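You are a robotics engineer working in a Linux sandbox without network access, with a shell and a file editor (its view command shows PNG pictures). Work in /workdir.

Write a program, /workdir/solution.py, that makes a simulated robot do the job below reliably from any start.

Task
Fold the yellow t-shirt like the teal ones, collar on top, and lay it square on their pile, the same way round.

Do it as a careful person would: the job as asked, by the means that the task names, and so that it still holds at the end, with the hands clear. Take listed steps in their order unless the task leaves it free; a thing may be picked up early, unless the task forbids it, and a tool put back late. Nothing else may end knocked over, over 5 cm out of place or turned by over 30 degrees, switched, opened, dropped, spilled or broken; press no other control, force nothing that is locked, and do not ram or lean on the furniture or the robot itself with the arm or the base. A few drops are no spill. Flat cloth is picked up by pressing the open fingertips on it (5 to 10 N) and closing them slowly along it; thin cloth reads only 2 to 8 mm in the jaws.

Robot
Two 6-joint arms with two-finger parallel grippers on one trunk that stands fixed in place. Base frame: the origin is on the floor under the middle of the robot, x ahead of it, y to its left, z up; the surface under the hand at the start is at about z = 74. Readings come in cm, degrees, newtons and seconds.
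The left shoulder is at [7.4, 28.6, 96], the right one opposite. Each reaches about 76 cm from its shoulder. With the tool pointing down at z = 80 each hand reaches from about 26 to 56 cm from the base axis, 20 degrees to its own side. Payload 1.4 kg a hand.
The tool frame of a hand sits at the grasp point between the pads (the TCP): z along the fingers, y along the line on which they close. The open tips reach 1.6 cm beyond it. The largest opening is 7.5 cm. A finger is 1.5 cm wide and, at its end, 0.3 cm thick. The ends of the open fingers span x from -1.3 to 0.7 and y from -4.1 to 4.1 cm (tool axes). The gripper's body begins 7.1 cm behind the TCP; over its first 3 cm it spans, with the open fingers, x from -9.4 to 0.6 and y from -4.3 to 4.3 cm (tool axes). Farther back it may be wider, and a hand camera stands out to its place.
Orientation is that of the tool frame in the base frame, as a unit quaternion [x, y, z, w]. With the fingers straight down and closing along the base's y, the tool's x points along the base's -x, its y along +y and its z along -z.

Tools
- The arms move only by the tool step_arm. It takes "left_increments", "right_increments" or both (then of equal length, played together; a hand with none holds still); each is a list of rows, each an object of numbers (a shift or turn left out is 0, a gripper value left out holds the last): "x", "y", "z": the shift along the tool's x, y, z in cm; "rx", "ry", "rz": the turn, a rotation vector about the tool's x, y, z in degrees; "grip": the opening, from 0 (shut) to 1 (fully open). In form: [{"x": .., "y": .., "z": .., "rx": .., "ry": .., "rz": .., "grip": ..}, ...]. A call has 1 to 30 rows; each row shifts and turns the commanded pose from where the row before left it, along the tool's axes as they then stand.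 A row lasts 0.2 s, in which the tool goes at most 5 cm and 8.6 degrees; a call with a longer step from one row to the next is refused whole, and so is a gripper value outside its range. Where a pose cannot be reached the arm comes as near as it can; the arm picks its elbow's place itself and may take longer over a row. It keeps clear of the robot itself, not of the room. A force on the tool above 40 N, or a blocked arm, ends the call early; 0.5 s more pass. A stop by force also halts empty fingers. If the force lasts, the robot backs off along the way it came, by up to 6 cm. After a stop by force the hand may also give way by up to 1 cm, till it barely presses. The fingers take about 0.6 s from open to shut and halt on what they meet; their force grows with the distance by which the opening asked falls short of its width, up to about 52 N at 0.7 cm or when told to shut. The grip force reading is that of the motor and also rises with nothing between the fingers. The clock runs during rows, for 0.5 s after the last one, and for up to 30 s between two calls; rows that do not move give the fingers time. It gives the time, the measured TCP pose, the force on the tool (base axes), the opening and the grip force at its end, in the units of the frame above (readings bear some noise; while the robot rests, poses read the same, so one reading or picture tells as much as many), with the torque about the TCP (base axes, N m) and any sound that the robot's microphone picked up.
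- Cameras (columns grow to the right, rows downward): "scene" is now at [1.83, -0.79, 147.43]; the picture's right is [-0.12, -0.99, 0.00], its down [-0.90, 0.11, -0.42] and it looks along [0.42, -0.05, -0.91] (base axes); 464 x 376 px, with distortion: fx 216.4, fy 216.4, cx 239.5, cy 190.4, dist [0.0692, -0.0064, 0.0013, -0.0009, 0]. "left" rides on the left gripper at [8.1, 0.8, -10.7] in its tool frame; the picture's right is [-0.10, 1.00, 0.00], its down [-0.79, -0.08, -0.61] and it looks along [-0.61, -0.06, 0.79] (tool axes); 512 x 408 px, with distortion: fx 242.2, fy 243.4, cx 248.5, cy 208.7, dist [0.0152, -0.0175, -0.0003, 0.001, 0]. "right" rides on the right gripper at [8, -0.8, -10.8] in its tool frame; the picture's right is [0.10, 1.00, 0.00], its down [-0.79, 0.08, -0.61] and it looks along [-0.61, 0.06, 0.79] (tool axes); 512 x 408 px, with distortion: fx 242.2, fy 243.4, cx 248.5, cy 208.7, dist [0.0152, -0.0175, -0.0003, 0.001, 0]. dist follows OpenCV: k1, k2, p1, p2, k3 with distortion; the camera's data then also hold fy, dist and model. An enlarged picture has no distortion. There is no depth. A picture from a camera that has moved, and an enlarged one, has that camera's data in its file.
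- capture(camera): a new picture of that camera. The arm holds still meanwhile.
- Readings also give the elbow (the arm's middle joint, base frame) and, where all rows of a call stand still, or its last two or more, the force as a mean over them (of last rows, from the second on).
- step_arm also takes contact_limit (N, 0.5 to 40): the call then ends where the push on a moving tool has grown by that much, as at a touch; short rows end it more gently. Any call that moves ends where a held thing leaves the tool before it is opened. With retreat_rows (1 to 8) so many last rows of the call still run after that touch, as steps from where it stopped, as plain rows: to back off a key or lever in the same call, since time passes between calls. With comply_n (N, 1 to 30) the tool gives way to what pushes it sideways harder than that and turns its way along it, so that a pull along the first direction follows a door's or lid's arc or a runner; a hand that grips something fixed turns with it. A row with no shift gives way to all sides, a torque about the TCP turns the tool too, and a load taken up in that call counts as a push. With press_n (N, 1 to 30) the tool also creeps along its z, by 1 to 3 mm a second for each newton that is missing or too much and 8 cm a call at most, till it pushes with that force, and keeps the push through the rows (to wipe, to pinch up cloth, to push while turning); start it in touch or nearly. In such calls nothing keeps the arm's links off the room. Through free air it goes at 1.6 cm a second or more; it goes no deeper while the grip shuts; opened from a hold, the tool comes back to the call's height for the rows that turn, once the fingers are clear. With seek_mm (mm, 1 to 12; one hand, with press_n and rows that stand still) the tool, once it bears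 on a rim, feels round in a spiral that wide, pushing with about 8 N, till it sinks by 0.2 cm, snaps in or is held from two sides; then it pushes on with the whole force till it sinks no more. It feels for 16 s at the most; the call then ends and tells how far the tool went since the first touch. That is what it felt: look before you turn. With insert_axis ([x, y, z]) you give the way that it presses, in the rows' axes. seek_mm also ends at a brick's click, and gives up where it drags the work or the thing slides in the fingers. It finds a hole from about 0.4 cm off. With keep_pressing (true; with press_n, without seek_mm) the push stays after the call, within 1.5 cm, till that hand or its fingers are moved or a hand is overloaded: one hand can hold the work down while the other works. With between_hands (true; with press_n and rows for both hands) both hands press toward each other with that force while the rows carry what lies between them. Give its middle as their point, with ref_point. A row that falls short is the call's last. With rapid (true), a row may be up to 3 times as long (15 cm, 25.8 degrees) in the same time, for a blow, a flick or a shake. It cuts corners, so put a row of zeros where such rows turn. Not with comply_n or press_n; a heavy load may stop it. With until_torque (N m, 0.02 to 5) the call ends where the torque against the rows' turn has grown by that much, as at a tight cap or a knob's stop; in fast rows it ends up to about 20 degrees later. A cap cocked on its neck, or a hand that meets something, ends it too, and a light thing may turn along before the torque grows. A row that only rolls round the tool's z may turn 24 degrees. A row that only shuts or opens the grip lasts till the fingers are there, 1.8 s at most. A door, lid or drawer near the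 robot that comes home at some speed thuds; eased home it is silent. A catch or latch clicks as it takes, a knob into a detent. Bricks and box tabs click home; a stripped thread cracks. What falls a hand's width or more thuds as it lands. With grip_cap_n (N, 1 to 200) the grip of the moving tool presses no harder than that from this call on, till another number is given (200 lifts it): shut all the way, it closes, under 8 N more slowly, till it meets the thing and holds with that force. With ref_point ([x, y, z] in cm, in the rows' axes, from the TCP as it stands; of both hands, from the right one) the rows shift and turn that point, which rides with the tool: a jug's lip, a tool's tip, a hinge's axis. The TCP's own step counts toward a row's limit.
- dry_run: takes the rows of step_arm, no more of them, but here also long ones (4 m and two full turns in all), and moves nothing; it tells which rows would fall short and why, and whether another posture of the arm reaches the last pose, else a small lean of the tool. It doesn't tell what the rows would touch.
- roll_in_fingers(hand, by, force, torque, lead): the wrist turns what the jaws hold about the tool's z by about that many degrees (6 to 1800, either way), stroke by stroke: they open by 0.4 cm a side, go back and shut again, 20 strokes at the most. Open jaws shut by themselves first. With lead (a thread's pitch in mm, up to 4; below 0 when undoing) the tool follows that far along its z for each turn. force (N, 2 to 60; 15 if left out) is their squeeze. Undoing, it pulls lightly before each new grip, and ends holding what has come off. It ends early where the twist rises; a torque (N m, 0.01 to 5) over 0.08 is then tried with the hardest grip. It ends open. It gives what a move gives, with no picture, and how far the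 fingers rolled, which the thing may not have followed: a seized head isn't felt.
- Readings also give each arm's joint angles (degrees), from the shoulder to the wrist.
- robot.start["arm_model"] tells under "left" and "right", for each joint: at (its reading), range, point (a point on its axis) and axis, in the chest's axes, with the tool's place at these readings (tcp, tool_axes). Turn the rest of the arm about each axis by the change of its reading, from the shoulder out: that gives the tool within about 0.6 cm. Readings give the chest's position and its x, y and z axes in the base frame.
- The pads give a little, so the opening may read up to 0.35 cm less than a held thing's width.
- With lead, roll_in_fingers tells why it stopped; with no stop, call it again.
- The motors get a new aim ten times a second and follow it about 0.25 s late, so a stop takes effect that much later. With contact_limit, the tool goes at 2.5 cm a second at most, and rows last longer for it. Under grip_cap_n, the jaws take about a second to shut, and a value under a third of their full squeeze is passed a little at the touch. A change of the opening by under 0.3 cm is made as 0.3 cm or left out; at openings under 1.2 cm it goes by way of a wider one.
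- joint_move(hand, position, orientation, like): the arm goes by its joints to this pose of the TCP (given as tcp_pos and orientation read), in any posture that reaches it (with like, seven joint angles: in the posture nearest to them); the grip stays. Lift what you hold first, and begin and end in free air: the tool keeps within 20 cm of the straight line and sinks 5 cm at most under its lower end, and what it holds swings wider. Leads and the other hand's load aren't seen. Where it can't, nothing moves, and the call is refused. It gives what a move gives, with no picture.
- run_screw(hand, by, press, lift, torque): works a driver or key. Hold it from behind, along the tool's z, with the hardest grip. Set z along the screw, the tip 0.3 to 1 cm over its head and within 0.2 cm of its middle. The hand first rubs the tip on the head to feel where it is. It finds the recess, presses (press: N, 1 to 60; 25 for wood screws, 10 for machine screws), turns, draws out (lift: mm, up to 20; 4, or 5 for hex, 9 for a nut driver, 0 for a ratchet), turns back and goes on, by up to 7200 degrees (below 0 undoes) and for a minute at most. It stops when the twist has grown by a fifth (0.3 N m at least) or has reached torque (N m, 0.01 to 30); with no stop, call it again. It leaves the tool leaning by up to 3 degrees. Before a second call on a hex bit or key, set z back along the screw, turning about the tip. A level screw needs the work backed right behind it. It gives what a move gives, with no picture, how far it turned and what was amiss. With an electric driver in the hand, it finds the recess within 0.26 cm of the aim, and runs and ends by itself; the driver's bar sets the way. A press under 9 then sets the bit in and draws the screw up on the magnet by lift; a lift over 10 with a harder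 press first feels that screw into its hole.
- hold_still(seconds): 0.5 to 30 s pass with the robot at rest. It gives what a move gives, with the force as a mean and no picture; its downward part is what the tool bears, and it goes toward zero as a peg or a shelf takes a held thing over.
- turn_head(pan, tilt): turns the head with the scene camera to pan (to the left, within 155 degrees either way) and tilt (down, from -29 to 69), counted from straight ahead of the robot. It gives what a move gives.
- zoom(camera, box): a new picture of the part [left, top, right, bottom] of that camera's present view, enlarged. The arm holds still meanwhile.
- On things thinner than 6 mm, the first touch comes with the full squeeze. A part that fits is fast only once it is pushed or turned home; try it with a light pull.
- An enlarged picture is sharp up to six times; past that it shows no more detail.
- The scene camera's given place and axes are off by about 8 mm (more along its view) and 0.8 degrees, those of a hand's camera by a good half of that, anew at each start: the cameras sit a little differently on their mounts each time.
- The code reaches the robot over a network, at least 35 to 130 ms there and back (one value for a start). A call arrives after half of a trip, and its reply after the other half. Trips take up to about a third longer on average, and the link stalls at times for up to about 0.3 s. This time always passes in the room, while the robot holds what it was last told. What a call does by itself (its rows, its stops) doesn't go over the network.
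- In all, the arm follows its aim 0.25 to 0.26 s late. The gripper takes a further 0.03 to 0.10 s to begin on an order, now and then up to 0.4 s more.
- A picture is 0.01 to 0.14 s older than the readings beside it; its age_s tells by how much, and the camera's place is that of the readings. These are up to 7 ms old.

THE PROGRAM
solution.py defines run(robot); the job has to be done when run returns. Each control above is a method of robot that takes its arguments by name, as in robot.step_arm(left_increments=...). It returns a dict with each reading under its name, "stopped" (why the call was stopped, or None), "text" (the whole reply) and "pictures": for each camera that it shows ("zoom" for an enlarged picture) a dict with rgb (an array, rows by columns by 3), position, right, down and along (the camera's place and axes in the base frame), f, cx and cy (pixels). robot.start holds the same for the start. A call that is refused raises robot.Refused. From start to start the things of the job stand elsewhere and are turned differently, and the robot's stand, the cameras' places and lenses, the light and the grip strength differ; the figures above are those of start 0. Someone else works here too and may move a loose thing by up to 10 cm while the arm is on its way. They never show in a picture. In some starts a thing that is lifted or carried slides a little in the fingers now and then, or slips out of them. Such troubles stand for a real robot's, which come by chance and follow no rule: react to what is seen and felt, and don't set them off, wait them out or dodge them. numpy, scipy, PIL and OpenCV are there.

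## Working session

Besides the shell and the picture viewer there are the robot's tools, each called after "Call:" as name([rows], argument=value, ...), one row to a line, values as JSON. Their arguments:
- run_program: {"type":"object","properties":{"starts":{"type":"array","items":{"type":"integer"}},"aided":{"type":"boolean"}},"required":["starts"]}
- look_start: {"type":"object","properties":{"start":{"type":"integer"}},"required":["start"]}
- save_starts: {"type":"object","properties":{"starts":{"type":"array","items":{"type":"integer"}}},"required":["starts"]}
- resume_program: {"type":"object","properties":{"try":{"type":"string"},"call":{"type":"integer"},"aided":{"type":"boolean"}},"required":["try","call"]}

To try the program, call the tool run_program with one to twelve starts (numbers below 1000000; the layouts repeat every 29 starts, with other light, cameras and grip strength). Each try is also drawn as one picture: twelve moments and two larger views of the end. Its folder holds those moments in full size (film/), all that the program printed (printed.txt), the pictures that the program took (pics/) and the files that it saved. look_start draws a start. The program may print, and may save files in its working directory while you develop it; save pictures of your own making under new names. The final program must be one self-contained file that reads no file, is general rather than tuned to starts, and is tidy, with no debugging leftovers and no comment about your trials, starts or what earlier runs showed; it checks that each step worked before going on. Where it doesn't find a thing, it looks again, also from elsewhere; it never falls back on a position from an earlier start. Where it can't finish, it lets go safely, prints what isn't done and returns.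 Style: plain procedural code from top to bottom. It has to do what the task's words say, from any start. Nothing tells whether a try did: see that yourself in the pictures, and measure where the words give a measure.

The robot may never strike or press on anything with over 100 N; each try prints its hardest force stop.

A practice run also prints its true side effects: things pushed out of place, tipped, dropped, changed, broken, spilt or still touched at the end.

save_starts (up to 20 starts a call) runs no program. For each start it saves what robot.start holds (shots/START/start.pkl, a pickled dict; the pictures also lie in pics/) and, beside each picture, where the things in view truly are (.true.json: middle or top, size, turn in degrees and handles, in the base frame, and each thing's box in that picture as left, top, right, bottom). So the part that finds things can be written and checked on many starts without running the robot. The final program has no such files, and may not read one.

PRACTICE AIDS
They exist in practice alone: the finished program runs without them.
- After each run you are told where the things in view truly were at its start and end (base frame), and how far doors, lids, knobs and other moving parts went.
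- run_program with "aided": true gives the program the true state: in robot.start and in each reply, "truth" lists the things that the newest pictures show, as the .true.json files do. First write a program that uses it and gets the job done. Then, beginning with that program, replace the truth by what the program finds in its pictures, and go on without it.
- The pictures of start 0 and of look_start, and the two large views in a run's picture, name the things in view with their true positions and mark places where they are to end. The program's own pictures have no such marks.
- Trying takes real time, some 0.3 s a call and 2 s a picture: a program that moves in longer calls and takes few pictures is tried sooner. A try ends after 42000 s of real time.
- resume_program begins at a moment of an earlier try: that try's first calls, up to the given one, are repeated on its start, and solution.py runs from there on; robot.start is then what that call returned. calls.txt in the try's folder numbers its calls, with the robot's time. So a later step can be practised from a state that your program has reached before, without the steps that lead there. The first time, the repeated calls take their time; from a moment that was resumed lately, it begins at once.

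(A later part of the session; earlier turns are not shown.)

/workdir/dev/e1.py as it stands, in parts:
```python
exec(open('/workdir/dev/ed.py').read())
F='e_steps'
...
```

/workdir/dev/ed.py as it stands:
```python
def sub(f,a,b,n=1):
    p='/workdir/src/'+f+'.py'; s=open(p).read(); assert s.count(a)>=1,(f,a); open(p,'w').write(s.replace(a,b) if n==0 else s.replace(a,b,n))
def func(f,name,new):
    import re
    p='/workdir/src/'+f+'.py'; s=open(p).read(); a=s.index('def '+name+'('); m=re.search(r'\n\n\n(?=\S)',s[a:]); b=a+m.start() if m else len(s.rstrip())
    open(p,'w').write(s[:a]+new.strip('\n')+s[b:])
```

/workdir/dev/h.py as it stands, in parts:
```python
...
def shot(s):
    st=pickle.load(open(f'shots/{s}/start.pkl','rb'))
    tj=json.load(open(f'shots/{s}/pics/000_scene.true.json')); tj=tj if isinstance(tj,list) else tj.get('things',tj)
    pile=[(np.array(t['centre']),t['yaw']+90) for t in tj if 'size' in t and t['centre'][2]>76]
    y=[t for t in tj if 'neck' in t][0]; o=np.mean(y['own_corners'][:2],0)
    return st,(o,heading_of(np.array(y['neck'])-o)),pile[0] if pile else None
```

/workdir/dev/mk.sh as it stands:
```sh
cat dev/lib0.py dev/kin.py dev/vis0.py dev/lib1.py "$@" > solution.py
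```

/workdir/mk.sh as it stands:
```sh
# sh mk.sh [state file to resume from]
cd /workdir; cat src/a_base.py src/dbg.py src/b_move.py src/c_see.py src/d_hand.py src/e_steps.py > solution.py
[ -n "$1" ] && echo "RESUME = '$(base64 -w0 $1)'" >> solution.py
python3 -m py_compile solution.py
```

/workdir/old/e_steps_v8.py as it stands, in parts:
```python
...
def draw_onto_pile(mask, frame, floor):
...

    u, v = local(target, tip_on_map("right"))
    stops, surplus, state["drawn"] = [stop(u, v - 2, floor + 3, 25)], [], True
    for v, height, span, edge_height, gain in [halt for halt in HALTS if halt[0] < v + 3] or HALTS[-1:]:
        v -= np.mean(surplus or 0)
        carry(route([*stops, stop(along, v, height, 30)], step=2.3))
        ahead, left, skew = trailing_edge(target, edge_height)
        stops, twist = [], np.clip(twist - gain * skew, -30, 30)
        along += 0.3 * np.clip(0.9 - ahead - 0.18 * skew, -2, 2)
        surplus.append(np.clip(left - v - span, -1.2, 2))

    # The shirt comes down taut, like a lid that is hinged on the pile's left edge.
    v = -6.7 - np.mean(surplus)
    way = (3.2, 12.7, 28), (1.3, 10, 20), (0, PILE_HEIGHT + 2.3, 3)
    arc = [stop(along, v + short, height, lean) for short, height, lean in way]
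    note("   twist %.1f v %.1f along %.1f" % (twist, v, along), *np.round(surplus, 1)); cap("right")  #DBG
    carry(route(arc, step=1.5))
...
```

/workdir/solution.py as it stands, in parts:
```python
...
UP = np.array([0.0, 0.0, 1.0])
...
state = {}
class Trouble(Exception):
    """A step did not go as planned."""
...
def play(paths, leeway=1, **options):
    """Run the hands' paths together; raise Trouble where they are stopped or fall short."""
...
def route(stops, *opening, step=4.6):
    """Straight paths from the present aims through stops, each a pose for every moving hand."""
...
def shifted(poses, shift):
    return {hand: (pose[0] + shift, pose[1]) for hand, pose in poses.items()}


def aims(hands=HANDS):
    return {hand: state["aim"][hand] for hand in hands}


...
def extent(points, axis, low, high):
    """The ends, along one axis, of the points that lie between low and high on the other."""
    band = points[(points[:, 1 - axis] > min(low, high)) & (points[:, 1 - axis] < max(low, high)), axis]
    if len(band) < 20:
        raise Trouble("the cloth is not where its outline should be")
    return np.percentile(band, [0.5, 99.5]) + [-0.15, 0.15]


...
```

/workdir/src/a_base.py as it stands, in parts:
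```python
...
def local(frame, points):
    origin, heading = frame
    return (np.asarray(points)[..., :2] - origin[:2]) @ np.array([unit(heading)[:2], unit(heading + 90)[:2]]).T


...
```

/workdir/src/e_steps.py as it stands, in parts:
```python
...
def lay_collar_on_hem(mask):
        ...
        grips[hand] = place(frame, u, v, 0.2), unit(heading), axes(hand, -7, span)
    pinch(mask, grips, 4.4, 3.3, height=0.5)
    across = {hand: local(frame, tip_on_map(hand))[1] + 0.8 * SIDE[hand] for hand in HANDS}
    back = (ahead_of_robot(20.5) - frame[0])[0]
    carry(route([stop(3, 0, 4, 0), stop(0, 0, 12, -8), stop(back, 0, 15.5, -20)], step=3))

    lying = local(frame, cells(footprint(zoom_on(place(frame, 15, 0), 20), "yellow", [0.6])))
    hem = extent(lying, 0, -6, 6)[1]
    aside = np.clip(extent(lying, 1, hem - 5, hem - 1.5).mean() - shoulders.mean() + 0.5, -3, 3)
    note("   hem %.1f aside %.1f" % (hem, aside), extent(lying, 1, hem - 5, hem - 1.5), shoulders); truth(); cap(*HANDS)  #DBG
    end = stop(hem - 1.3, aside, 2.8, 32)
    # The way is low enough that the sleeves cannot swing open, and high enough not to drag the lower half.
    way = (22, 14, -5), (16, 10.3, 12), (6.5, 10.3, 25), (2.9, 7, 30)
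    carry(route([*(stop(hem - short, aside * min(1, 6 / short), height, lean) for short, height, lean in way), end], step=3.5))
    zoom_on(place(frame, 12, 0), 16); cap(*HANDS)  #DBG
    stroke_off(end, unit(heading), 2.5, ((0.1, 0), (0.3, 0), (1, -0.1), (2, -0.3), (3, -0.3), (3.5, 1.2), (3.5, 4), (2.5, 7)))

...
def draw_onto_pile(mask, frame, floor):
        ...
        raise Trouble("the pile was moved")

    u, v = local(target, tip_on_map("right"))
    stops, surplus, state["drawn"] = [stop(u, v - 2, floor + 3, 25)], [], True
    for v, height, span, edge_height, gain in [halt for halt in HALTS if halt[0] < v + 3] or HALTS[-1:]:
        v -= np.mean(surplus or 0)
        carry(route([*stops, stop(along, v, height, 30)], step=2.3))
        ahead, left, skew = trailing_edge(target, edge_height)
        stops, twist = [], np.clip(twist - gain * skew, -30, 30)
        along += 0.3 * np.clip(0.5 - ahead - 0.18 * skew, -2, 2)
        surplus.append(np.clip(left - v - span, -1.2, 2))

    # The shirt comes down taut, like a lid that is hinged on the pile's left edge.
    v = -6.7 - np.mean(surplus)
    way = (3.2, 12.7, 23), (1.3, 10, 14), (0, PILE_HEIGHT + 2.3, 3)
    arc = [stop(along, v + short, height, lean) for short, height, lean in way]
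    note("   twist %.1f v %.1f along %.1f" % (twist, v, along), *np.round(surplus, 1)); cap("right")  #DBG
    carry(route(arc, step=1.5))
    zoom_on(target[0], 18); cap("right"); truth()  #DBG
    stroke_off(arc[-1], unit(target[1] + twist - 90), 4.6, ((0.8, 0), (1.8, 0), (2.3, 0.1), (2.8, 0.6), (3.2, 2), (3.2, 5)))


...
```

```bash
cd /workdir && cp solution.py old/solution_050.py && for d in runs/050_*; do echo $d $(cat $d/printed.txt); done; python3 dev/m.py 050_start261:31.7,-46.2,-122 050_start262:42.3,-39.5,-100 050_start264:33.9,-37.9,-111 050_start267:44.4,-46.4,-61 050_start269:46.3,-34,-105 050_start271:26.2,-49.6,-89 050_start274:38.1,-48,-60 050_start277:44.7,-32.7,-126 050_start282:28.8,-52.4,-86 050_start287:26.3,-28.8,-87 050_start288:40.6,-44.7,-52 050_start289:29.8,-47.3,-116
```

```text
runs/050_start261
runs/050_start262
runs/050_start264
runs/050_start267
runs/050_start269
runs/050_start271
runs/050_start274
runs/050_start277
runs/050_start282
runs/050_start287
runs/050_start288
runs/050_start289
050_start261 cam [-0.   0.4  1.2 -0.9  0.4  0.3] 
   outer u -9.4..9.7 (19.1) v -9.9..8.9 (18.8) | median u -9.1..8.8 (17.9) v -9.4..8.9 (18.2) | turn -3 fill 0.91
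050_start262 cam [-0.4 -0.7 -0.4 -0.6  0.6 -0.5] 
   outer u -10.6..8.8 (19.3) v -9.7..9.8 (19.4) | median u -10.1..7.2 (17.3) v -8.9..9.4 (18.3) | turn -7 fill 0.90
050_start264 cam [ 0.4  0.4  0.4 -0.5 -0.1  0.1] 
   outer u -10.1..9.4 (19.6) v -10.1..9.8 (19.9) | median u -9.8..7.8 (17.6) v -9.0..9.4 (18.4) | turn -6 fill 0.89
050_start267 cam [-0.4  0.1  1.7 -0.2 -0.7 -1.1] 
   outer u -8.9..10.4 (19.2) v -10.8..9.8 (20.5) | median u -8.7..9.4 (18.1) v -10.4..9.4 (19.9) | turn 3 fill 0.88
050_start269 cam [-0.3 -0.2  1.8 -0.   0.3 -0.3] 
   outer u -9.6..9.8 (19.3) v -9.7..8.6 (18.3) | median u -9.2..8.6 (17.8) v -9.1..8.4 (17.5) | turn -4 fill 0.90
050_start271 cam [ 0.   0.1  0.5 -0.2  0.4  0.2] 
   outer u -7.8..10.8 (18.6) v -13.3..8.4 (21.8) | median u -6.0..9.8 (15.8) v -12.1..8.3 (20.4) | turn 0 fill 0.75
050_start274 cam [-0.6  0.1  2.1 -0.4  0.5  0.2] 
   outer u -10.4..9.4 (19.9) v -10.1..9.4 (19.6) | median u -10.0..8.8 (18.8) v -9.8..9.2 (19.1) | turn -2 fill 0.89
050_start277 cam [-0.2  0.1  0.1 -1.2  0.8 -0. ] 
   outer u -9.7..9.8 (19.4) v -9.7..8.8 (18.5) | median u -9.6..8.6 (18.2) v -9.6..8.6 (18.2) | turn 0 fill 0.89
050_start282 cam [0.5 1.  1.  0.1 0.  1.2] 
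   outer u -8.6..10.4 (19.0) v -10.8..9.9 (20.7) | median u -7.7..9.5 (17.2) v -9.9..9.8 (19.7) | turn -1 fill 0.81
050_start287 cam [ 0.  -0.2 -0.4 -1.4  0.6  0.1] 
   outer u -7.7..10.5 (18.2) v -10.8..9.4 (20.1) | median u -7.5..9.8 (17.3) v -10.4..9.3 (19.8) | turn 1 fill 0.90
050_start288 cam [ 0.1  0.9  1.1 -0.3  0.1  0.1] 
   outer u -10.2..9.0 (19.2) v -11.4..9.7 (21.1) | median u -10.1..8.3 (18.4) v -10.7..9.6 (20.3) | turn -2 fill 0.90
050_start289 cam [-0.1 -0.3  0.3 -0.1  0.3  0.3] 
   outer u -9.5..9.9 (19.4) v -9.1..9.7 (18.8) | median u -9.4..9.3 (18.7) v -8.4..9.4 (17.8) | turn -2 fill 0.91
```

View /workdir/pics/a.png

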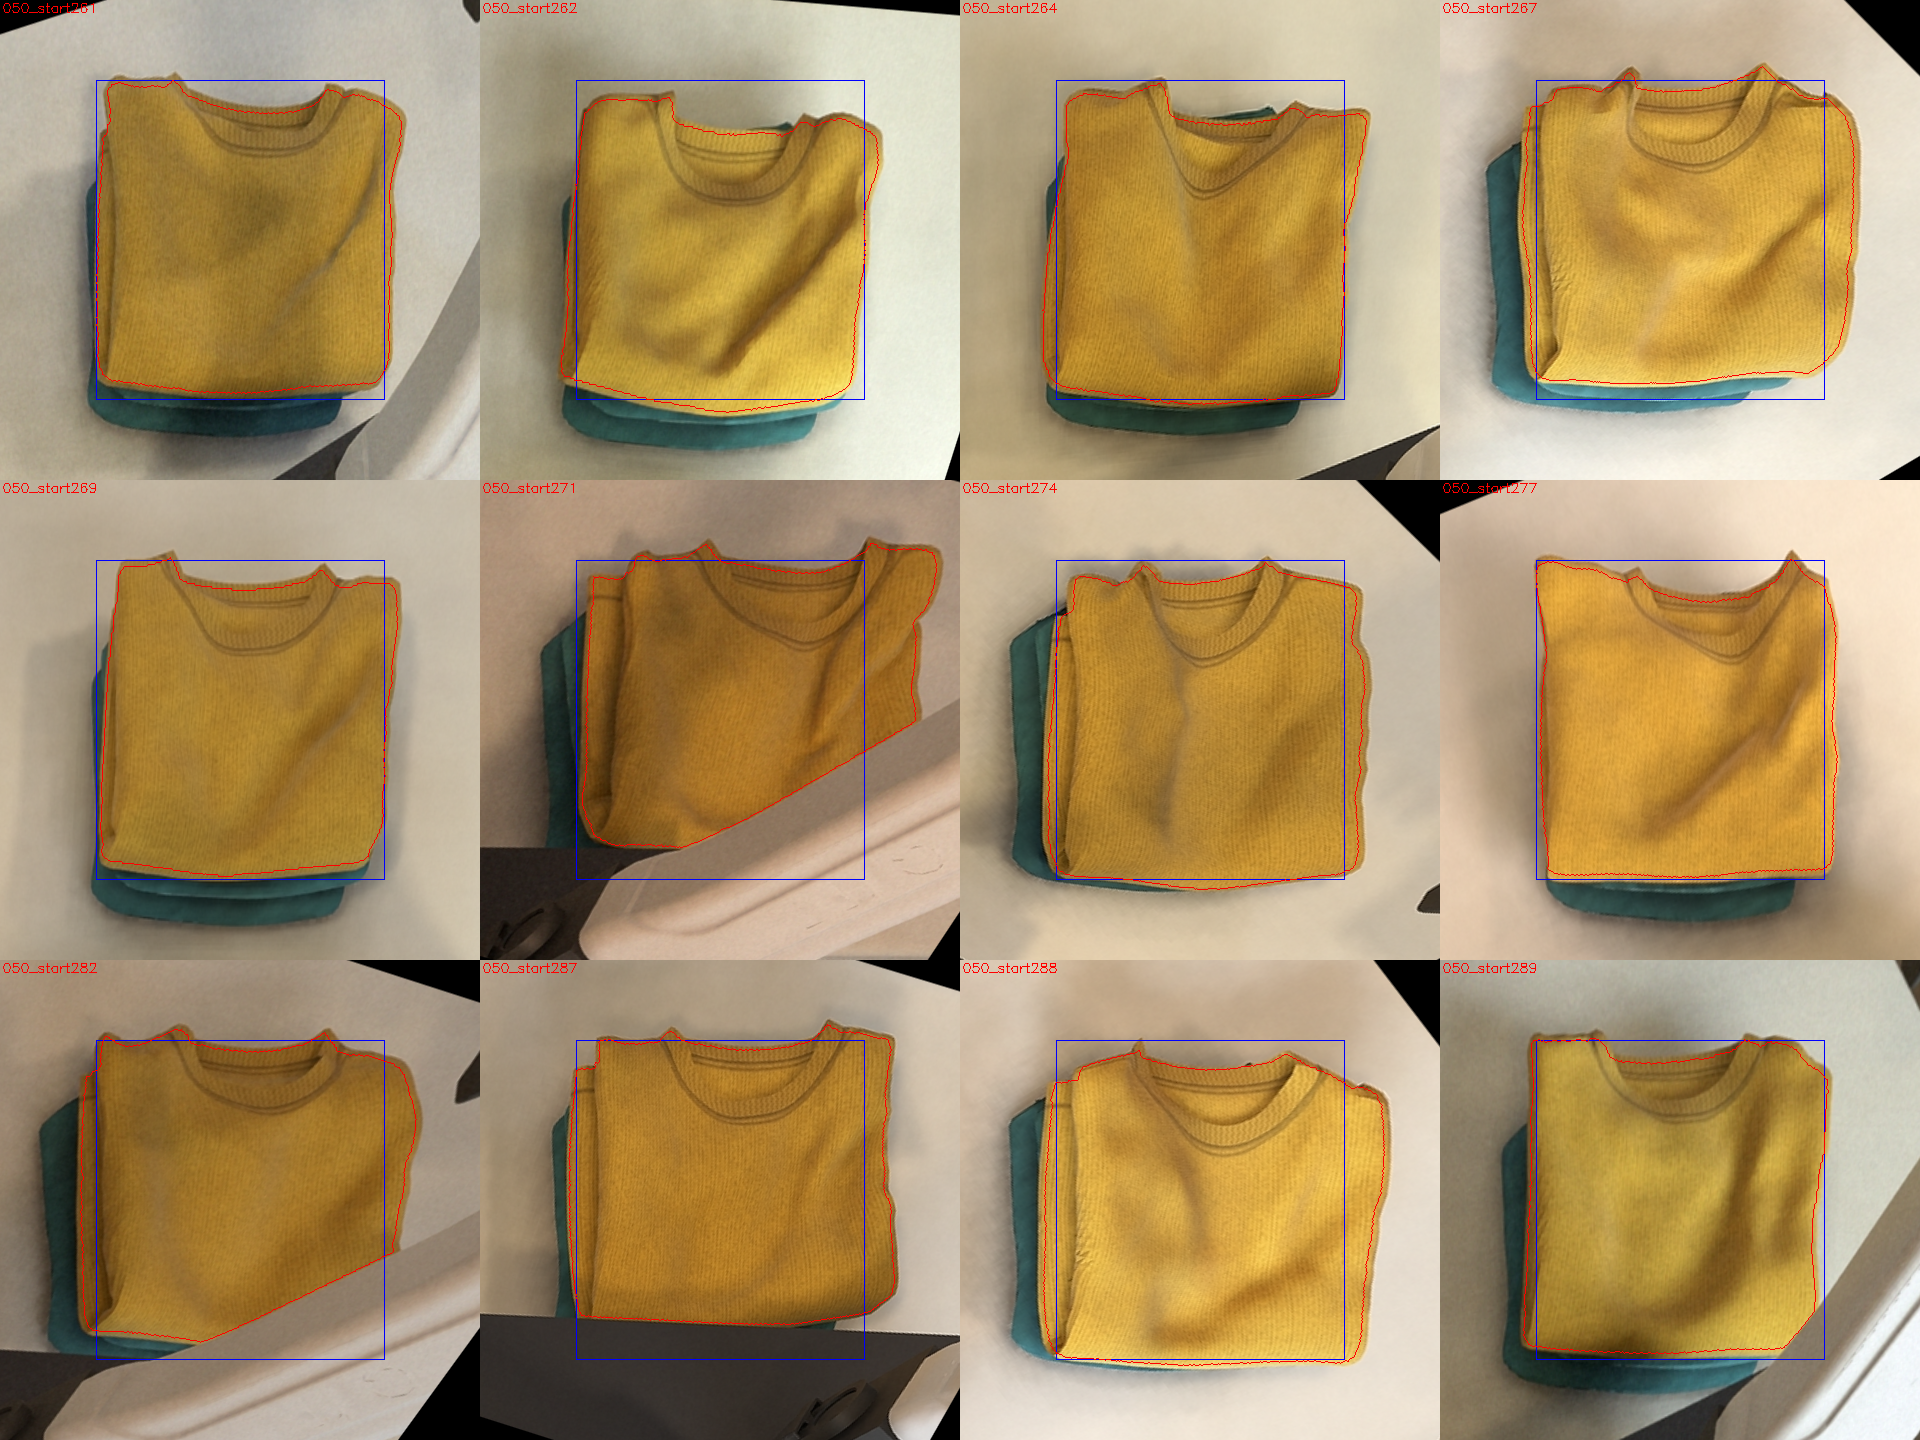

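View /workdir/runs/050_start271/film.png

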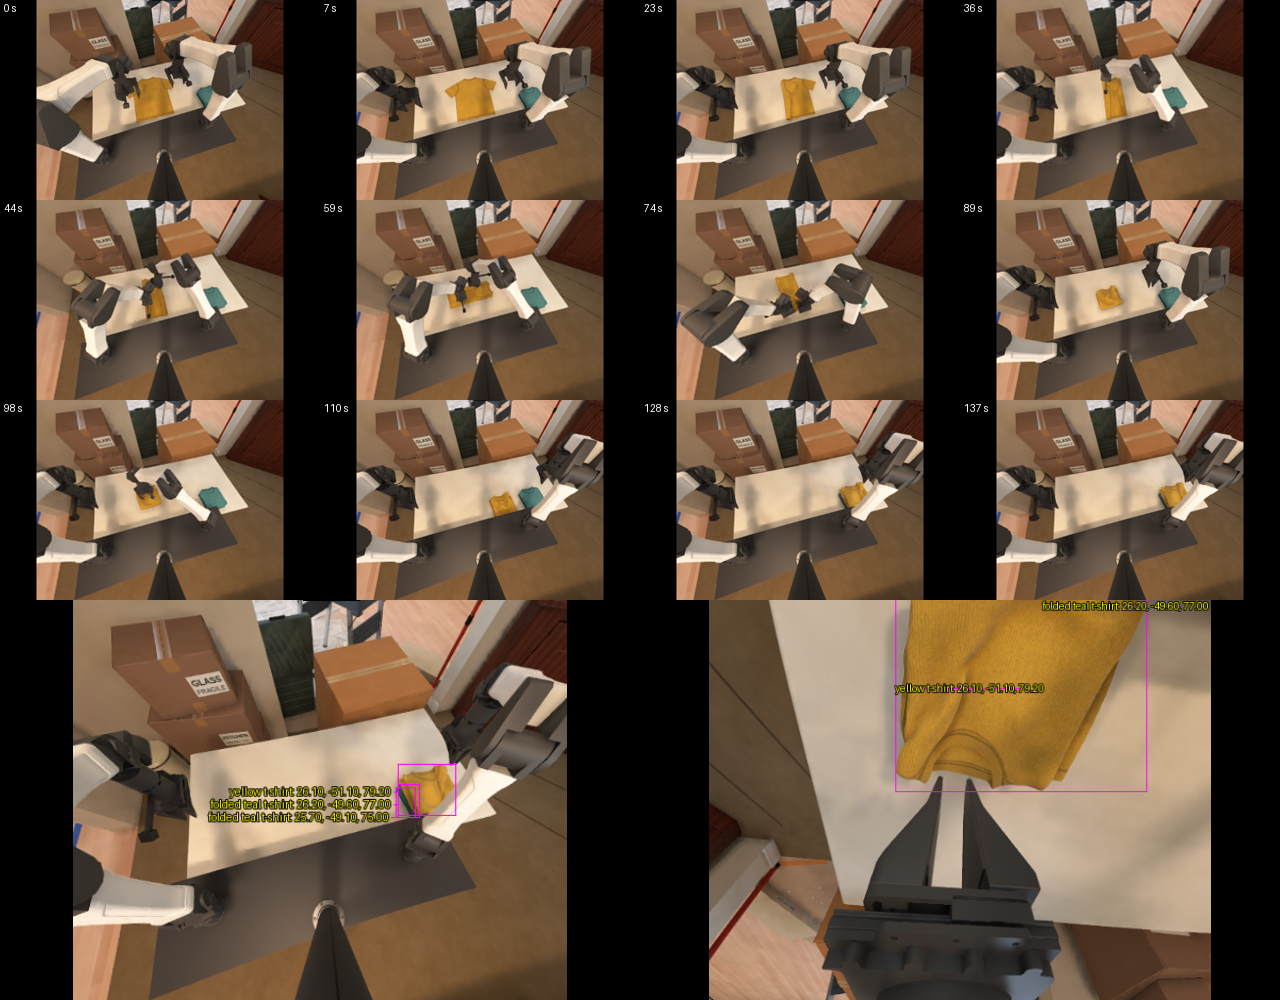

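```bash
cd /workdir && ls runs/050_start271/pics | grep png | tr '\n' ' '; cat dev/sheet.py; cut -c1-150 runs/050_start271/calls.txt | tail -45
```

```text
000_left.png 000_right.png 000_scene.png 003_scene.png 004_zoom.png 006_scene.png 007_zoom.png 008_scene.png 009_zoom.png 011_zoom.png 012_left.png 021_scene.png 022_zoom.png 023_scene.png 024_zoom.png 026_zoom.png 027_right.png 036_scene.png 037_zoom.png 038_scene.png 039_zoom.png 041_zoom.png 042_left.png 043_right.png 051_scene.png 052_zoom.png 054_zoom.png 055_left.png 056_right.png 064_scene.png 065_zoom.png 067_zoom.png 068_left.png 069_right.png 077_zoom.png 082_scene.png 083_zoom.png 085_scene.png 086_zoom.png 087_scene.png 088_zoom.png 090_zoom.png 091_right.png 100_scene.png 101_zoom.png 102_scene.png 103_zoom.png 105_zoom.png 106_right.png 111_zoom.png 113_zoom.png 115_zoom.png 117_zoom.png 122_scene.png 123_zoom.png 127_scene.png 128_zoom.png import sys,glob
from PIL import Image,ImageDraw
# usage: sheet.py cols run:lo:hi[:kind] ...
cols=int(sys.argv[1]); f=[]
for a in sys.argv[2:]:
    a=a.split(':'); d=sorted(glob.glob('runs/*'+a[0]))[-1]; lo=int(a[1]) if len(a)>1 and a[1] else 1; hi=int(a[2]) if len(a)>2 and a[2] else 9999; k=a[3] if len(a)>3 else ''
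    f+=[p for p in sorted(glob.glob(d+'/pics/*'+k+'.png')) if lo<=int(p.split('/')[-1].split('_')[0])<=hi]
w=min(1800//cols,600); h=w*408//512
W=Image.new('RGB',(w*cols,h*((len(f)+cols-1)//cols)))
for i,p in enumerate(f):
    im=Image.open(p).convert('RGB'); s=min(w/im.width,h/im.height)
    im=im.resize((int(im.width*s),int(im.height*s)),Image.LANCZOS); ImageDraw.Draw(im).text((3,3),p[5:].replace('/pics',''),fill=(255,0,0))
    W.paste(im,(w*(i%cols),h*(i//cols)))
W.save('pics/a.png'); print(len(f))
68 83.6 s step_arm
69 85.8 s step_arm
70 89.2 s step_arm
71 89.2 s capture
72 89.5 s zoom
73 91.6 s step_arm
74 91.7 s capture
75 92.0 s zoom
76 92.2 s capture
77 92.5 s zoom
78 96.1 s step_arm
79 96.2 s zoom
80 96.3 s capture
81 97.8 s step_arm
82 99.0 s step_arm
83 100.2 s step_arm
84 106.0 s step_arm
85 107.0 s step_arm
86 109.4 s step_arm
87 109.4 s capture
88 109.7 s zoom
89 109.9 s capture
90 110.2 s zoom
91 112.3 s step_arm
92 112.4 s zoom
93 112.5 s capture
94 114.0 s step_arm
95 115.2 s step_arm
96 117.0 s step_arm
97 117.1 s zoom
98 118.9 s step_arm
99 119.0 s zoom
100 120.8 s step_arm
101 120.8 s zoom
102 122.2 s step_arm
103 122.2 s zoom
104 124.6 s step_arm
105 126.4 s step_arm
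106 127.6 s step_arm
107 127.7 s capture
108 128.0 s zoom
109 135.0 s step_arm
110 137.0 s step_arm
111 137.0 s capture
112 137.3 s zoom
```

```bash
cd /workdir && python3 dev/sheet.py 4 050_start271:64:130:zoom
```

```text
16
```

View /workdir/pics/a.png

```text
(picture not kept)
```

```bash
cd /workdir && cat dev/tt.py; cat dev/l3.sh; grep -v " err " runs/049_start254/log.txt | tail -42 | cut -c1-330
```

```text
# truth in the pile's frame through the last step
exec(open('/workdir/dev/h.py').read())
import re,ast
for a in sys.argv[1:]:
    d=sorted(glob.glob('runs/*'+a))[-1]; L=open(d+'/log.txt').read().split('\n'); s=int(d.split('start')[-1])%29; fr=shot(s)[2] or shot(s+29)[2]
    i=[k for k,l in enumerate(L) if 'packet length' in l][0]; out=[d[5:]]; done=0
    for k,l in enumerate(L[i:],i):
        if 'own_corners' in l:
            t=ast.literal_eval(l[l.index('{'):]); out.append('(%.1f,%.1f|%.1f)'%(*local(fr,t['centre']),t['top_z']))
        elif 'packet length' in l: out.append('%sx%s'%tuple(l.split()[2:5:2]))
        elif 'trailing' in l: out.append('L'+l.split()[2]+'/'+l.split()[4])
        elif 'twist' in l: out.append('END'+l.split()[3]+str(l.split()[6:]).replace(chr(39),''))
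        elif ' pinch r' in l: out.append('gap'+l.split('gap')[1].split()[0])
        elif 'TROUBLE' in l: out.append('TR')
        elif 'laid' in l:
            out.append('laid'+'/'.join(l.split()[1:4])); done+=1
            if done==2: break
    print(*out)
for r in "$@"; do echo "## $r"; grep "widths\|   half\|   hem\|packet length\|trailing\|twist\|laid\|TROUBLE\|  > \|share 0.[0-7]" runs/$r/log.txt | sed "s/array//g;s/np.float64//g;s/\(\.[0-9]\)[0-9][0-9][0-9]*/\1/g;s/  */ /g" | uniq | cut -c1-130; done
   pile [ 27.4 -42.2  74. ] -7.0 seen 0.97 excess 0.9
   packet length 19.7 width 17.5
   packet [40.7 -1.1 74. ] 3.3 seen 0.92 excess 0.1
   truth {'centre': [39.9, 0.9, 75.4], 'top_z': 77.8, 'own_corners': [[45.8, 5.7, 74.6], [47.2, -3.8, 74.6], [43.1, 3.9, 75.9], [45.5, -1.0, 75.3]], 'neck': [49.7, 1.3, 74.2]}
   truth {'centre': [27.2, -39.6, 77.0], 'size': [18.0, 19.9, 2.0], 'yaw': -95.0}
   truth {'centre': [26.5, -39.1, 75.0], 'size': [18.0, 19.9, 2.0], 'yaw': -98.0}
   locate right [ 0.67 -2.08 -1.14 -1.98 -0.42 -1.54] share 1.00 167 [-0.57 -0.32 -0.41]
== step 4 at 119.0
   pile [ 27.3 -42.1  74. ] -6.3 seen 0.96 excess 0.8
   packet [ 30.4 -17.4  74. ] -6.8 seen 0.97 excess 0.2
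   truth {'centre': [29.9, -15.1, 75.3], 'top_z': 77.4, 'own_corners': [[36.6, -11.3, 74.6], [36.3, -21.0, 74.6], [33.6, -12.8, 75.9], [35.1, -18.0, 75.2]], 'neck': [39.6, -16.4, 74.2]}
   truth {'centre': [27.2, -39.6, 77.0], 'size': [18.0, 19.9, 2.0], 'yaw': -95.0}
   truth {'centre': [26.5, -39.1, 75.0], 'size': [18.0, 19.9, 2.0], 'yaw': -98.0}
   locate right [ 0.56 -2.09 -0.4  -4.69  1.68 -1.12] share 0.96 95 [-0.51 -0.26 -0.38]
   trailing v 23.7 turn -4.6 near -9.8 far 10.3
   truth {'centre': [28.8, -24.0, 77.8], 'top_z': 85.2, 'own_corners': [[35.3, -21.7, 74.6], [34.5, -28.8, 79.5], [32.4, -22.9, 75.7], [33.4, -27.6, 76.8]], 'neck': [38.7, -26.6, 77.6]}
   truth {'centre': [27.2, -39.6, 77.0], 'size': [18.0, 19.9, 2.0], 'yaw': -95.0}
   truth {'centre': [26.5, -39.1, 75.0], 'size': [18.0, 19.9, 2.0], 'yaw': -98.0}
   trailing v 15.9 turn 4.4 near -9.9 far 10.4
   truth {'centre': [28.2, -31.3, 80.1], 'top_z': 88.3, 'own_corners': [[34.4, -28.9, 75.1], [34.2, -35.1, 82.7], [31.5, -29.4, 78.4], [33.2, -32.5, 80.9]], 'neck': [37.7, -33.6, 80.1]}
   truth {'centre': [27.2, -39.6, 77.0], 'size': [18.0, 19.9, 2.0], 'yaw': -95.0}
   truth {'centre': [26.5, -39.1, 75.0], 'size': [18.0, 19.9, 2.0], 'yaw': -98.0}
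   trailing v 11.4 turn 0.3 near -9.5 far 10.1
   truth {'centre': [27.7, -36.5, 81.8], 'top_z': 89.3, 'own_corners': [[34.2, -32.7, 78.2], [33.4, -41.1, 83.9], [31.1, -34.9, 80.5], [32.6, -38.4, 82.4]], 'neck': [36.9, -39.7, 81.3]}
   truth {'centre': [27.0, -41.3, 77.0], 'size': [18.0, 19.9, 2.0], 'yaw': -96.0}
   truth {'centre': [26.5, -39.4, 75.0], 'size': [18.0, 19.9, 2.0], 'yaw': -98.0}
   twist 1.3 v -7.1 along 0.2 0.4 0.8 0.1
   truth {'centre': [27.4, -39.8, 79.5], 'top_z': 83.2, 'own_corners': [[34.1, -35.4, 78.7], [33.2, -45.2, 78.6], [30.9, -38.0, 79.5], [32.4, -42.0, 79.4]], 'neck': [37.1, -42.4, 78.1]}
   truth {'centre': [27.0, -41.3, 77.0], 'size': [18.0, 19.9, 2.0], 'yaw': -96.0}
   truth {'centre': [26.5, -39.4, 75.0], 'size': [18.0, 19.9, 2.0], 'yaw': -98.0}
== step 4 at 139.9
   packet [ 27.4 -43.4  74. ] -11.6 seen 0.87 excess 1.0
   truth {'centre': [27.3, -40.6, 79.5], 'top_z': 82.1, 'own_corners': [[34.0, -36.1, 78.7], [33.3, -45.9, 78.8], [30.9, -38.7, 79.4], [32.3, -42.7, 79.5]], 'neck': [37.1, -43.0, 78.1]}
   truth {'centre': [27.0, -41.3, 77.0], 'size': [18.0, 19.9, 2.0], 'yaw': -96.0}
   truth {'centre': [26.5, -39.4, 75.0], 'size': [18.0, 19.9, 2.0], 'yaw': -98.0}
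   laid -0.5 -1.3 -5.4 (np.float64(18.783916727871304), np.float64(19.328260949556256))
== step 4 at 151.2
   packet [ 27.4 -43.4  74. ] -11.6 seen 0.87 excess 0.9
   truth {'centre': [27.3, -40.6, 79.4], 'top_z': 81.6, 'own_corners': [[34.0, -36.1, 78.7], [33.2, -45.9, 78.8], [30.9, -38.7, 79.4], [32.3, -42.7, 79.5]], 'neck': [37.1, -43.1, 78.1]}
   truth {'centre': [27.0, -41.3, 77.0], 'size': [18.0, 19.9, 2.0], 'yaw': -96.0}
   truth {'centre': [26.5, -39.4, 75.0], 'size': [18.0, 19.9, 2.0], 'yaw': -98.0}
   laid -0.5 -1.3 -5.3 (np.float64(18.844917265586584), np.float64(19.198997178824257))
```

```bash
cd /workdir && cat > dev/nk.py <<'EOF'
# neck, hem corners and mean (v) in the packet's / pile's frame through the last step
exec(open('/workdir/dev/h.py').read())
import re,ast
for d in sys.argv[1:]:
    L=open(d+'/log.txt').read().split('\n'); s=int(d.split('start')[-1])%29; fr=shot(s)[2] or shot(s+29)[2]
    i=[k for k,l in enumerate(L) if 'packet length' in l][0]; out=[d[5:],'x%.0f h%+03.0f'%(fr[0][0],fr[1])]; done=0; on=False
    for k,l in enumerate(L[i:],i):
        if l.startswith('   packet ['): h=float(l.split(']')[1].split()[0])
        if 'trailing' in l: on=True; out.append('t%+.0f'%float(l.split()[4]))
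        if 'twist' in l: out.append('TW'+l.split()[1])
        if 'own_corners' in l:
            t=ast.literal_eval(l[l.index('{'):]); f=(np.array(t['centre']),fr[1] if on else h)
            out.append('(n%+.1f h%+.1f)'%(local(f,t['neck'])[1],local(f,np.mean(t['own_corners'][:2],0))[1]))
        elif 'laid' in l:
            done+=1
            if done==1: out.append('u%.1f v%.1f skew%s'%(*local(fr,t['centre']),l.split()[3])); break
    print(*out)
EOF
python3 dev/nk.py runs/049_* runs/048_*
```

```text
049_start166 x29 h+05 (n+0.0 h-0.8) (n+0.1 h-0.7) t-1 (n-1.5 h-0.5) t+1 (n-2.0 h-0.7) t+4 (n-1.9 h-0.4) TW-4.1 (n-1.8 h-0.5) (n-1.7 h-0.5) u-0.0 v-0.5 skew-4.9
049_start170 x45 h+17 (n+0.5 h-0.4) (n+0.3 h-0.4) t+7 (n+0.0 h+0.3) t+1 (n-1.9 h-1.1) t+1 (n-1.8 h-0.6) TW-11.8 (n-0.9 h-0.1) (n-0.9 h+0.1) u-0.2 v1.0 skew-6.0
049_start175 x42 h-10 (n-0.4 h-1.0) (n-0.3 h-0.9) t+2 (n-0.5 h-0.6) t+4 (n-0.8 h-1.1) t+2 (n-1.7 h-1.2) TW-8.1 (n-2.4 h-1.6) (n-2.1 h-1.5) u-0.5 v0.6 skew-5.7
049_start187 x38 h+30 (n+0.0 h-0.6) (n-0.2 h-0.7) t-0 (n-1.2 h-0.3) t-0 (n-1.5 h-0.5) t+5 (n-0.9 h+0.1) TW-4.3 (n-0.7 h+0.0) (n-0.4 h+0.2) u-0.5 v-0.1 skew0.7
049_start232 x32 h-32 (n+1.3 h-0.6) (n+1.2 h-0.6) t+2 (n-0.1 h-0.6) t-0 (n-0.8 h-0.9) t+2 (n-0.7 h-0.8) TW-4.6 (n-0.1 h-1.1) (n+0.1 h-1.0) u-1.1 v-0.2 skew-2.0
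049_start235 x34 h-21 (n-0.6 h-0.1) (n-0.4 h+0.0) t-4 (n-2.3 h-0.7) t+3 (n-1.1 h-0.3) t+3 (n-1.7 h-0.3) TW-0.4 (n-2.0 h-0.5) (n-1.9 h-0.7) u-0.6 v0.1 skew-5.9
049_start237 x31 h-02 (n+0.9 h-1.0) (n+1.0 h-0.9) t+2 (n-0.2 h-0.6) t-0 (n-1.4 h-2.0) t-3 (n-1.7 h-2.3) TW0.4 (n-0.8 h-1.8) (n-0.6 h-2.5) u0.2 v-0.4 skew-3.5
049_start244 x32 h+04 (n+0.3 h+0.7) (n+0.1 h+0.7) t-0 (n-1.5 h+0.2) t-0 (n-2.1 h-0.3) t+2 (n-1.9 h+0.3) TW-1.6 (n-1.6 h+0.3) (n-1.4 h+0.4) u-0.8 v0.5 skew-7.1
049_start247 x38 h-08 (n-1.0 h-0.7) (n-1.0 h-0.7) (n-0.9 h-0.7) t-8 (n-2.3 h-0.6) t+7 (n-0.7 h+0.2) t+2 (n-0.9 h+0.3) TW0.9 (n+0.2 h+0.2) (n+0.4 h+0.3) u-0.6 v-0.4 skew3.7
049_start250 x41 h+02 (n-1.4 h-0.2) (n-1.2 h-0.0) t-0 (n-2.5 h-0.2) t-1 (n-3.1 h-0.8) t+2 (n-3.1 h-0.5) TW-0.5 (n-2.0 h+0.0) (n-1.7 h+0.0) u-0.7 v0.3 skew2.5
049_start254 x27 h-05 (n-0.2 h-0.3) (n-0.1 h-0.3) t-5 (n-1.7 h-0.7) t+4 (n-1.5 h-0.2) t+0 (n-2.4 h+0.1) TW1.3 (n-1.7 h+0.0) (n-1.5 h+0.2) u0.2 v-1.0 skew-5.4
049_start256 x32 h+05 (n-0.5 h-0.3) (n-0.5 h-0.1) t-1 (n-1.0 h-0.1) t+1 (n-0.9 h-0.4) t-2 (n-1.2 h-0.1) TW2.3 (n-1.6 h-0.2) (n-1.4 h-0.2) u-1.2 v-0.2 skew-1.2
048_start232 x32 h-32 (n+1.0 h-0.4) (n+0.9 h-0.4) t-1 (n-1.1 h-0.5) t-1 (n-1.4 h-0.9) t+4 (n-0.8 h-0.2) TW-0.5 (n-0.2 h-1.0) (n+0.2 h-0.9) u-0.6 v-1.2 skew-1.0
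048_start235 x34 h-21 (n-0.8 h+0.1) (n-0.6 h+0.1) t+2 (n-1.1 h+0.1) t-8 (n-1.8 h-0.7) t+2 (n-1.1 h+0.5) TW3.4 (n-2.4 h-0.2) (n-2.2 h-0.1) u-1.4 v-0.9 skew-3.3
048_start236 x33 h-02 (n+1.8 h-0.5) (n+1.8 h-0.5) t+2 (n+0.5 h-0.5) t+2 (n-0.3 h-1.6) t+2 (n-0.4 h-1.4) TW-6.7 (n+0.1 h-1.5) (n+0.4 h-1.5) u-0.8 v-1.5 skew-2.6
048_start237 x31 h-02 (n+1.4 h-0.3) (n+1.2 h-0.5) t+2 (n-0.1 h+0.0) t-4 (n-1.2 h-1.3) t+2 (n-0.9 h-0.5) TW0.5 (n-1.2 h-1.0) (n-0.8 h-1.4) u-0.7 v-0.7 skew-2.3
048_start241 x37 h-06 (n-1.0 h-0.2) (n-1.1 h-0.2) t+5 (n-1.6 h+0.2) t-2 (n-2.7 h-1.2) t-0 (n-2.8 h-0.6) TW-5.1 (n-2.1 h-0.6) (n-1.8 h-0.5) u-1.1 v-0.6 skew0.9
048_start244 x32 h+04 (n+0.1 h-0.8) (n+0.1 h-0.8) t-0 (n-1.3 h-0.6) t+2 (n-1.8 h-1.0) t-1 (n-2.5 h-0.8) TW-0.4 (n-2.1 h-0.9) (n-1.9 h-0.9) u-0.9 v-2.1 skew-7.8
048_start247 x38 h-08 (n+1.2 h-1.4) (n+1.0 h-1.3) (n+1.1 h-1.3) t-2 (n+0.5 h-0.7) t+3 (n+0.4 h-0.8) t+0 (n-0.1 h-0.8) TW0.0 (n+1.2 h-0.7) (n+1.2 h-0.6) u-0.3 v-3.3 skew-11.5
048_start249 x31 h-06 (n-0.3 h-0.7) (n-0.1 h-0.6) (n-0.1 h-0.6) t+6 (n+0.6 h+0.3) t-4 (n-1.3 h-1.4) t+1 (n-0.9 h-0.7) TW-4.8 (n-0.9 h-0.4) (n-0.6 h-0.3) u-0.9 v-0.6 skew-0.9
048_start250 x41 h+02 (n+0.2 h-1.2) (n+0.3 h-1.2) t+7 (n-0.0 h-0.7) t+1 (n-1.7 h-1.9) t+2 (n-1.9 h-1.7) TW-11.5 (n-0.9 h-1.7) (n-0.7 h-1.5) u-1.0 v-1.6 skew0.3
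048_start254 x27 h-05 (n+0.6 h-0.1) (n+0.7 h+0.0) t+4 (n-0.3 h+0.2) t-0 (n-1.3 h-0.9) t+1 (n-1.5 h-0.3) TW-5.5 (n-1.3 h-0.2) (n-0.9 h-0.1) u-0.2 v-2.2 skew-3.0
048_start256 x32 h+05 (n-1.1 h-0.0) (n-0.9 h+0.0) t+6 (n-0.8 h+1.0) t-3 (n-2.0 h-0.7) t+0 (n-2.4 h-0.0) TW-4.5 (n-2.9 h-0.0) (n-2.5 h+0.2) u-1.4 v-2.6 skew1.3
048_start258 x26 h+03 (n-0.1 h+0.1) (n+0.3 h+0.1) t+1 (n-1.0 h-0.4) t-1 (n-1.7 h-1.3) t+1 (n-1.5 h-0.7) TW-1.8 (n-0.9 h-0.3) (n-0.7 h-0.3) u-0.4 v-1.1 skew0.1
```

```bash
cd /workdir && cp src/e_steps.py old/e_steps_v9.py && cat > /tmp/t.py <<'EOF'
exec(open('/workdir/dev/ed.py').read())
sub('e_steps','''    aside = np.clip(extent(lying, 1, hem - 5, hem - 1.5).mean() - shoulders.mean() + 0.5, -3, 3)''','''    # The collar goes a little to the left, since it creeps to the right on the way onto the pile.
    aside = np.clip(extent(lying, 1, hem - 5, hem - 1.5).mean() - shoulders.mean(), -3, 3) + 1.0''')
sub('e_steps','np.clip(twist - gain * skew, -30, 30)','np.clip(twist - gain * (skew - 1.5), -30, 30)')
sub('e_steps','v = -6.7 - np.mean(surplus)','v = np.interp(pitch, [-15, -5, 15], [-6.0, -6.7, -6.9]) - np.mean(surplus)')
sub('e_steps','0.3 * np.clip(0.5 - ahead - 0.18 * skew','0.3 * np.clip(0.9 - ahead - 0.18 * skew')
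EOF
python3 /tmp/t.py; grep -n "aside = \|skew - 1.5\|np.interp(pitch" src/e_steps.py
cat > dev/inject.py <<'EOF'


INJ = {(38.7, -2.0): ('draw_onto_pile', 1, 0.8), (50.5, 0.8): ('draw_onto_pile', 2, 1.0), (41.1, 6.2): ('draw_onto_pile', 3, 1.0),
       (50.0, -5.0): ('lay_collar_on_hem', 1, 0.5), (52.4, 12.9): ('take_sleeve_across', 1, 0.3), (39.5, -7.4): ('take_sleeve_across', 2, 0.6)}
_carry = carry
def carry(paths):
    who = sys._getframe(1).f_code.co_name
    n = state.setdefault('cnt', {}); n[who] = n.get(who, 0) + 1
    c = [t for t in state['robot'].start['truth'] if 'neck' in t][0]['centre']
    inj = next((v for k, v in INJ.items() if abs(k[0] - c[0]) + abs(k[1] - c[1]) < .5), None)
    if inj and inj[:2] == (who, n[who]):
        h = list(paths)[-1]; k = max(1, int(len(paths[h]) * inj[2]))
        _carry({g: p[:k] for g, p in paths.items()})
        play(route([shifted(aims([h]), 2 * UP)], 2.0, step=0.5))
        raise Trouble('INJECTED drop')
    _carry(paths)
EOF
sh mk.sh && cat dev/inject.py >> solution.py && python3 -m py_compile solution.py && echo ok
```

```text
125:    aside = np.clip(extent(lying, 1, hem - 5, hem - 1.5).mean() - shoulders.mean(), -3, 3) + 1.0
201:    along = np.interp(pitch, [-12, 20], [-0.5, 1.4])
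223:        stops, twist = [], np.clip(twist - gain * (skew - 1.5), -30, 30)
228:    v = np.interp(pitch, [-15, -5, 15], [-6.0, -6.7, -6.9]) - np.mean(surplus)
ok
```

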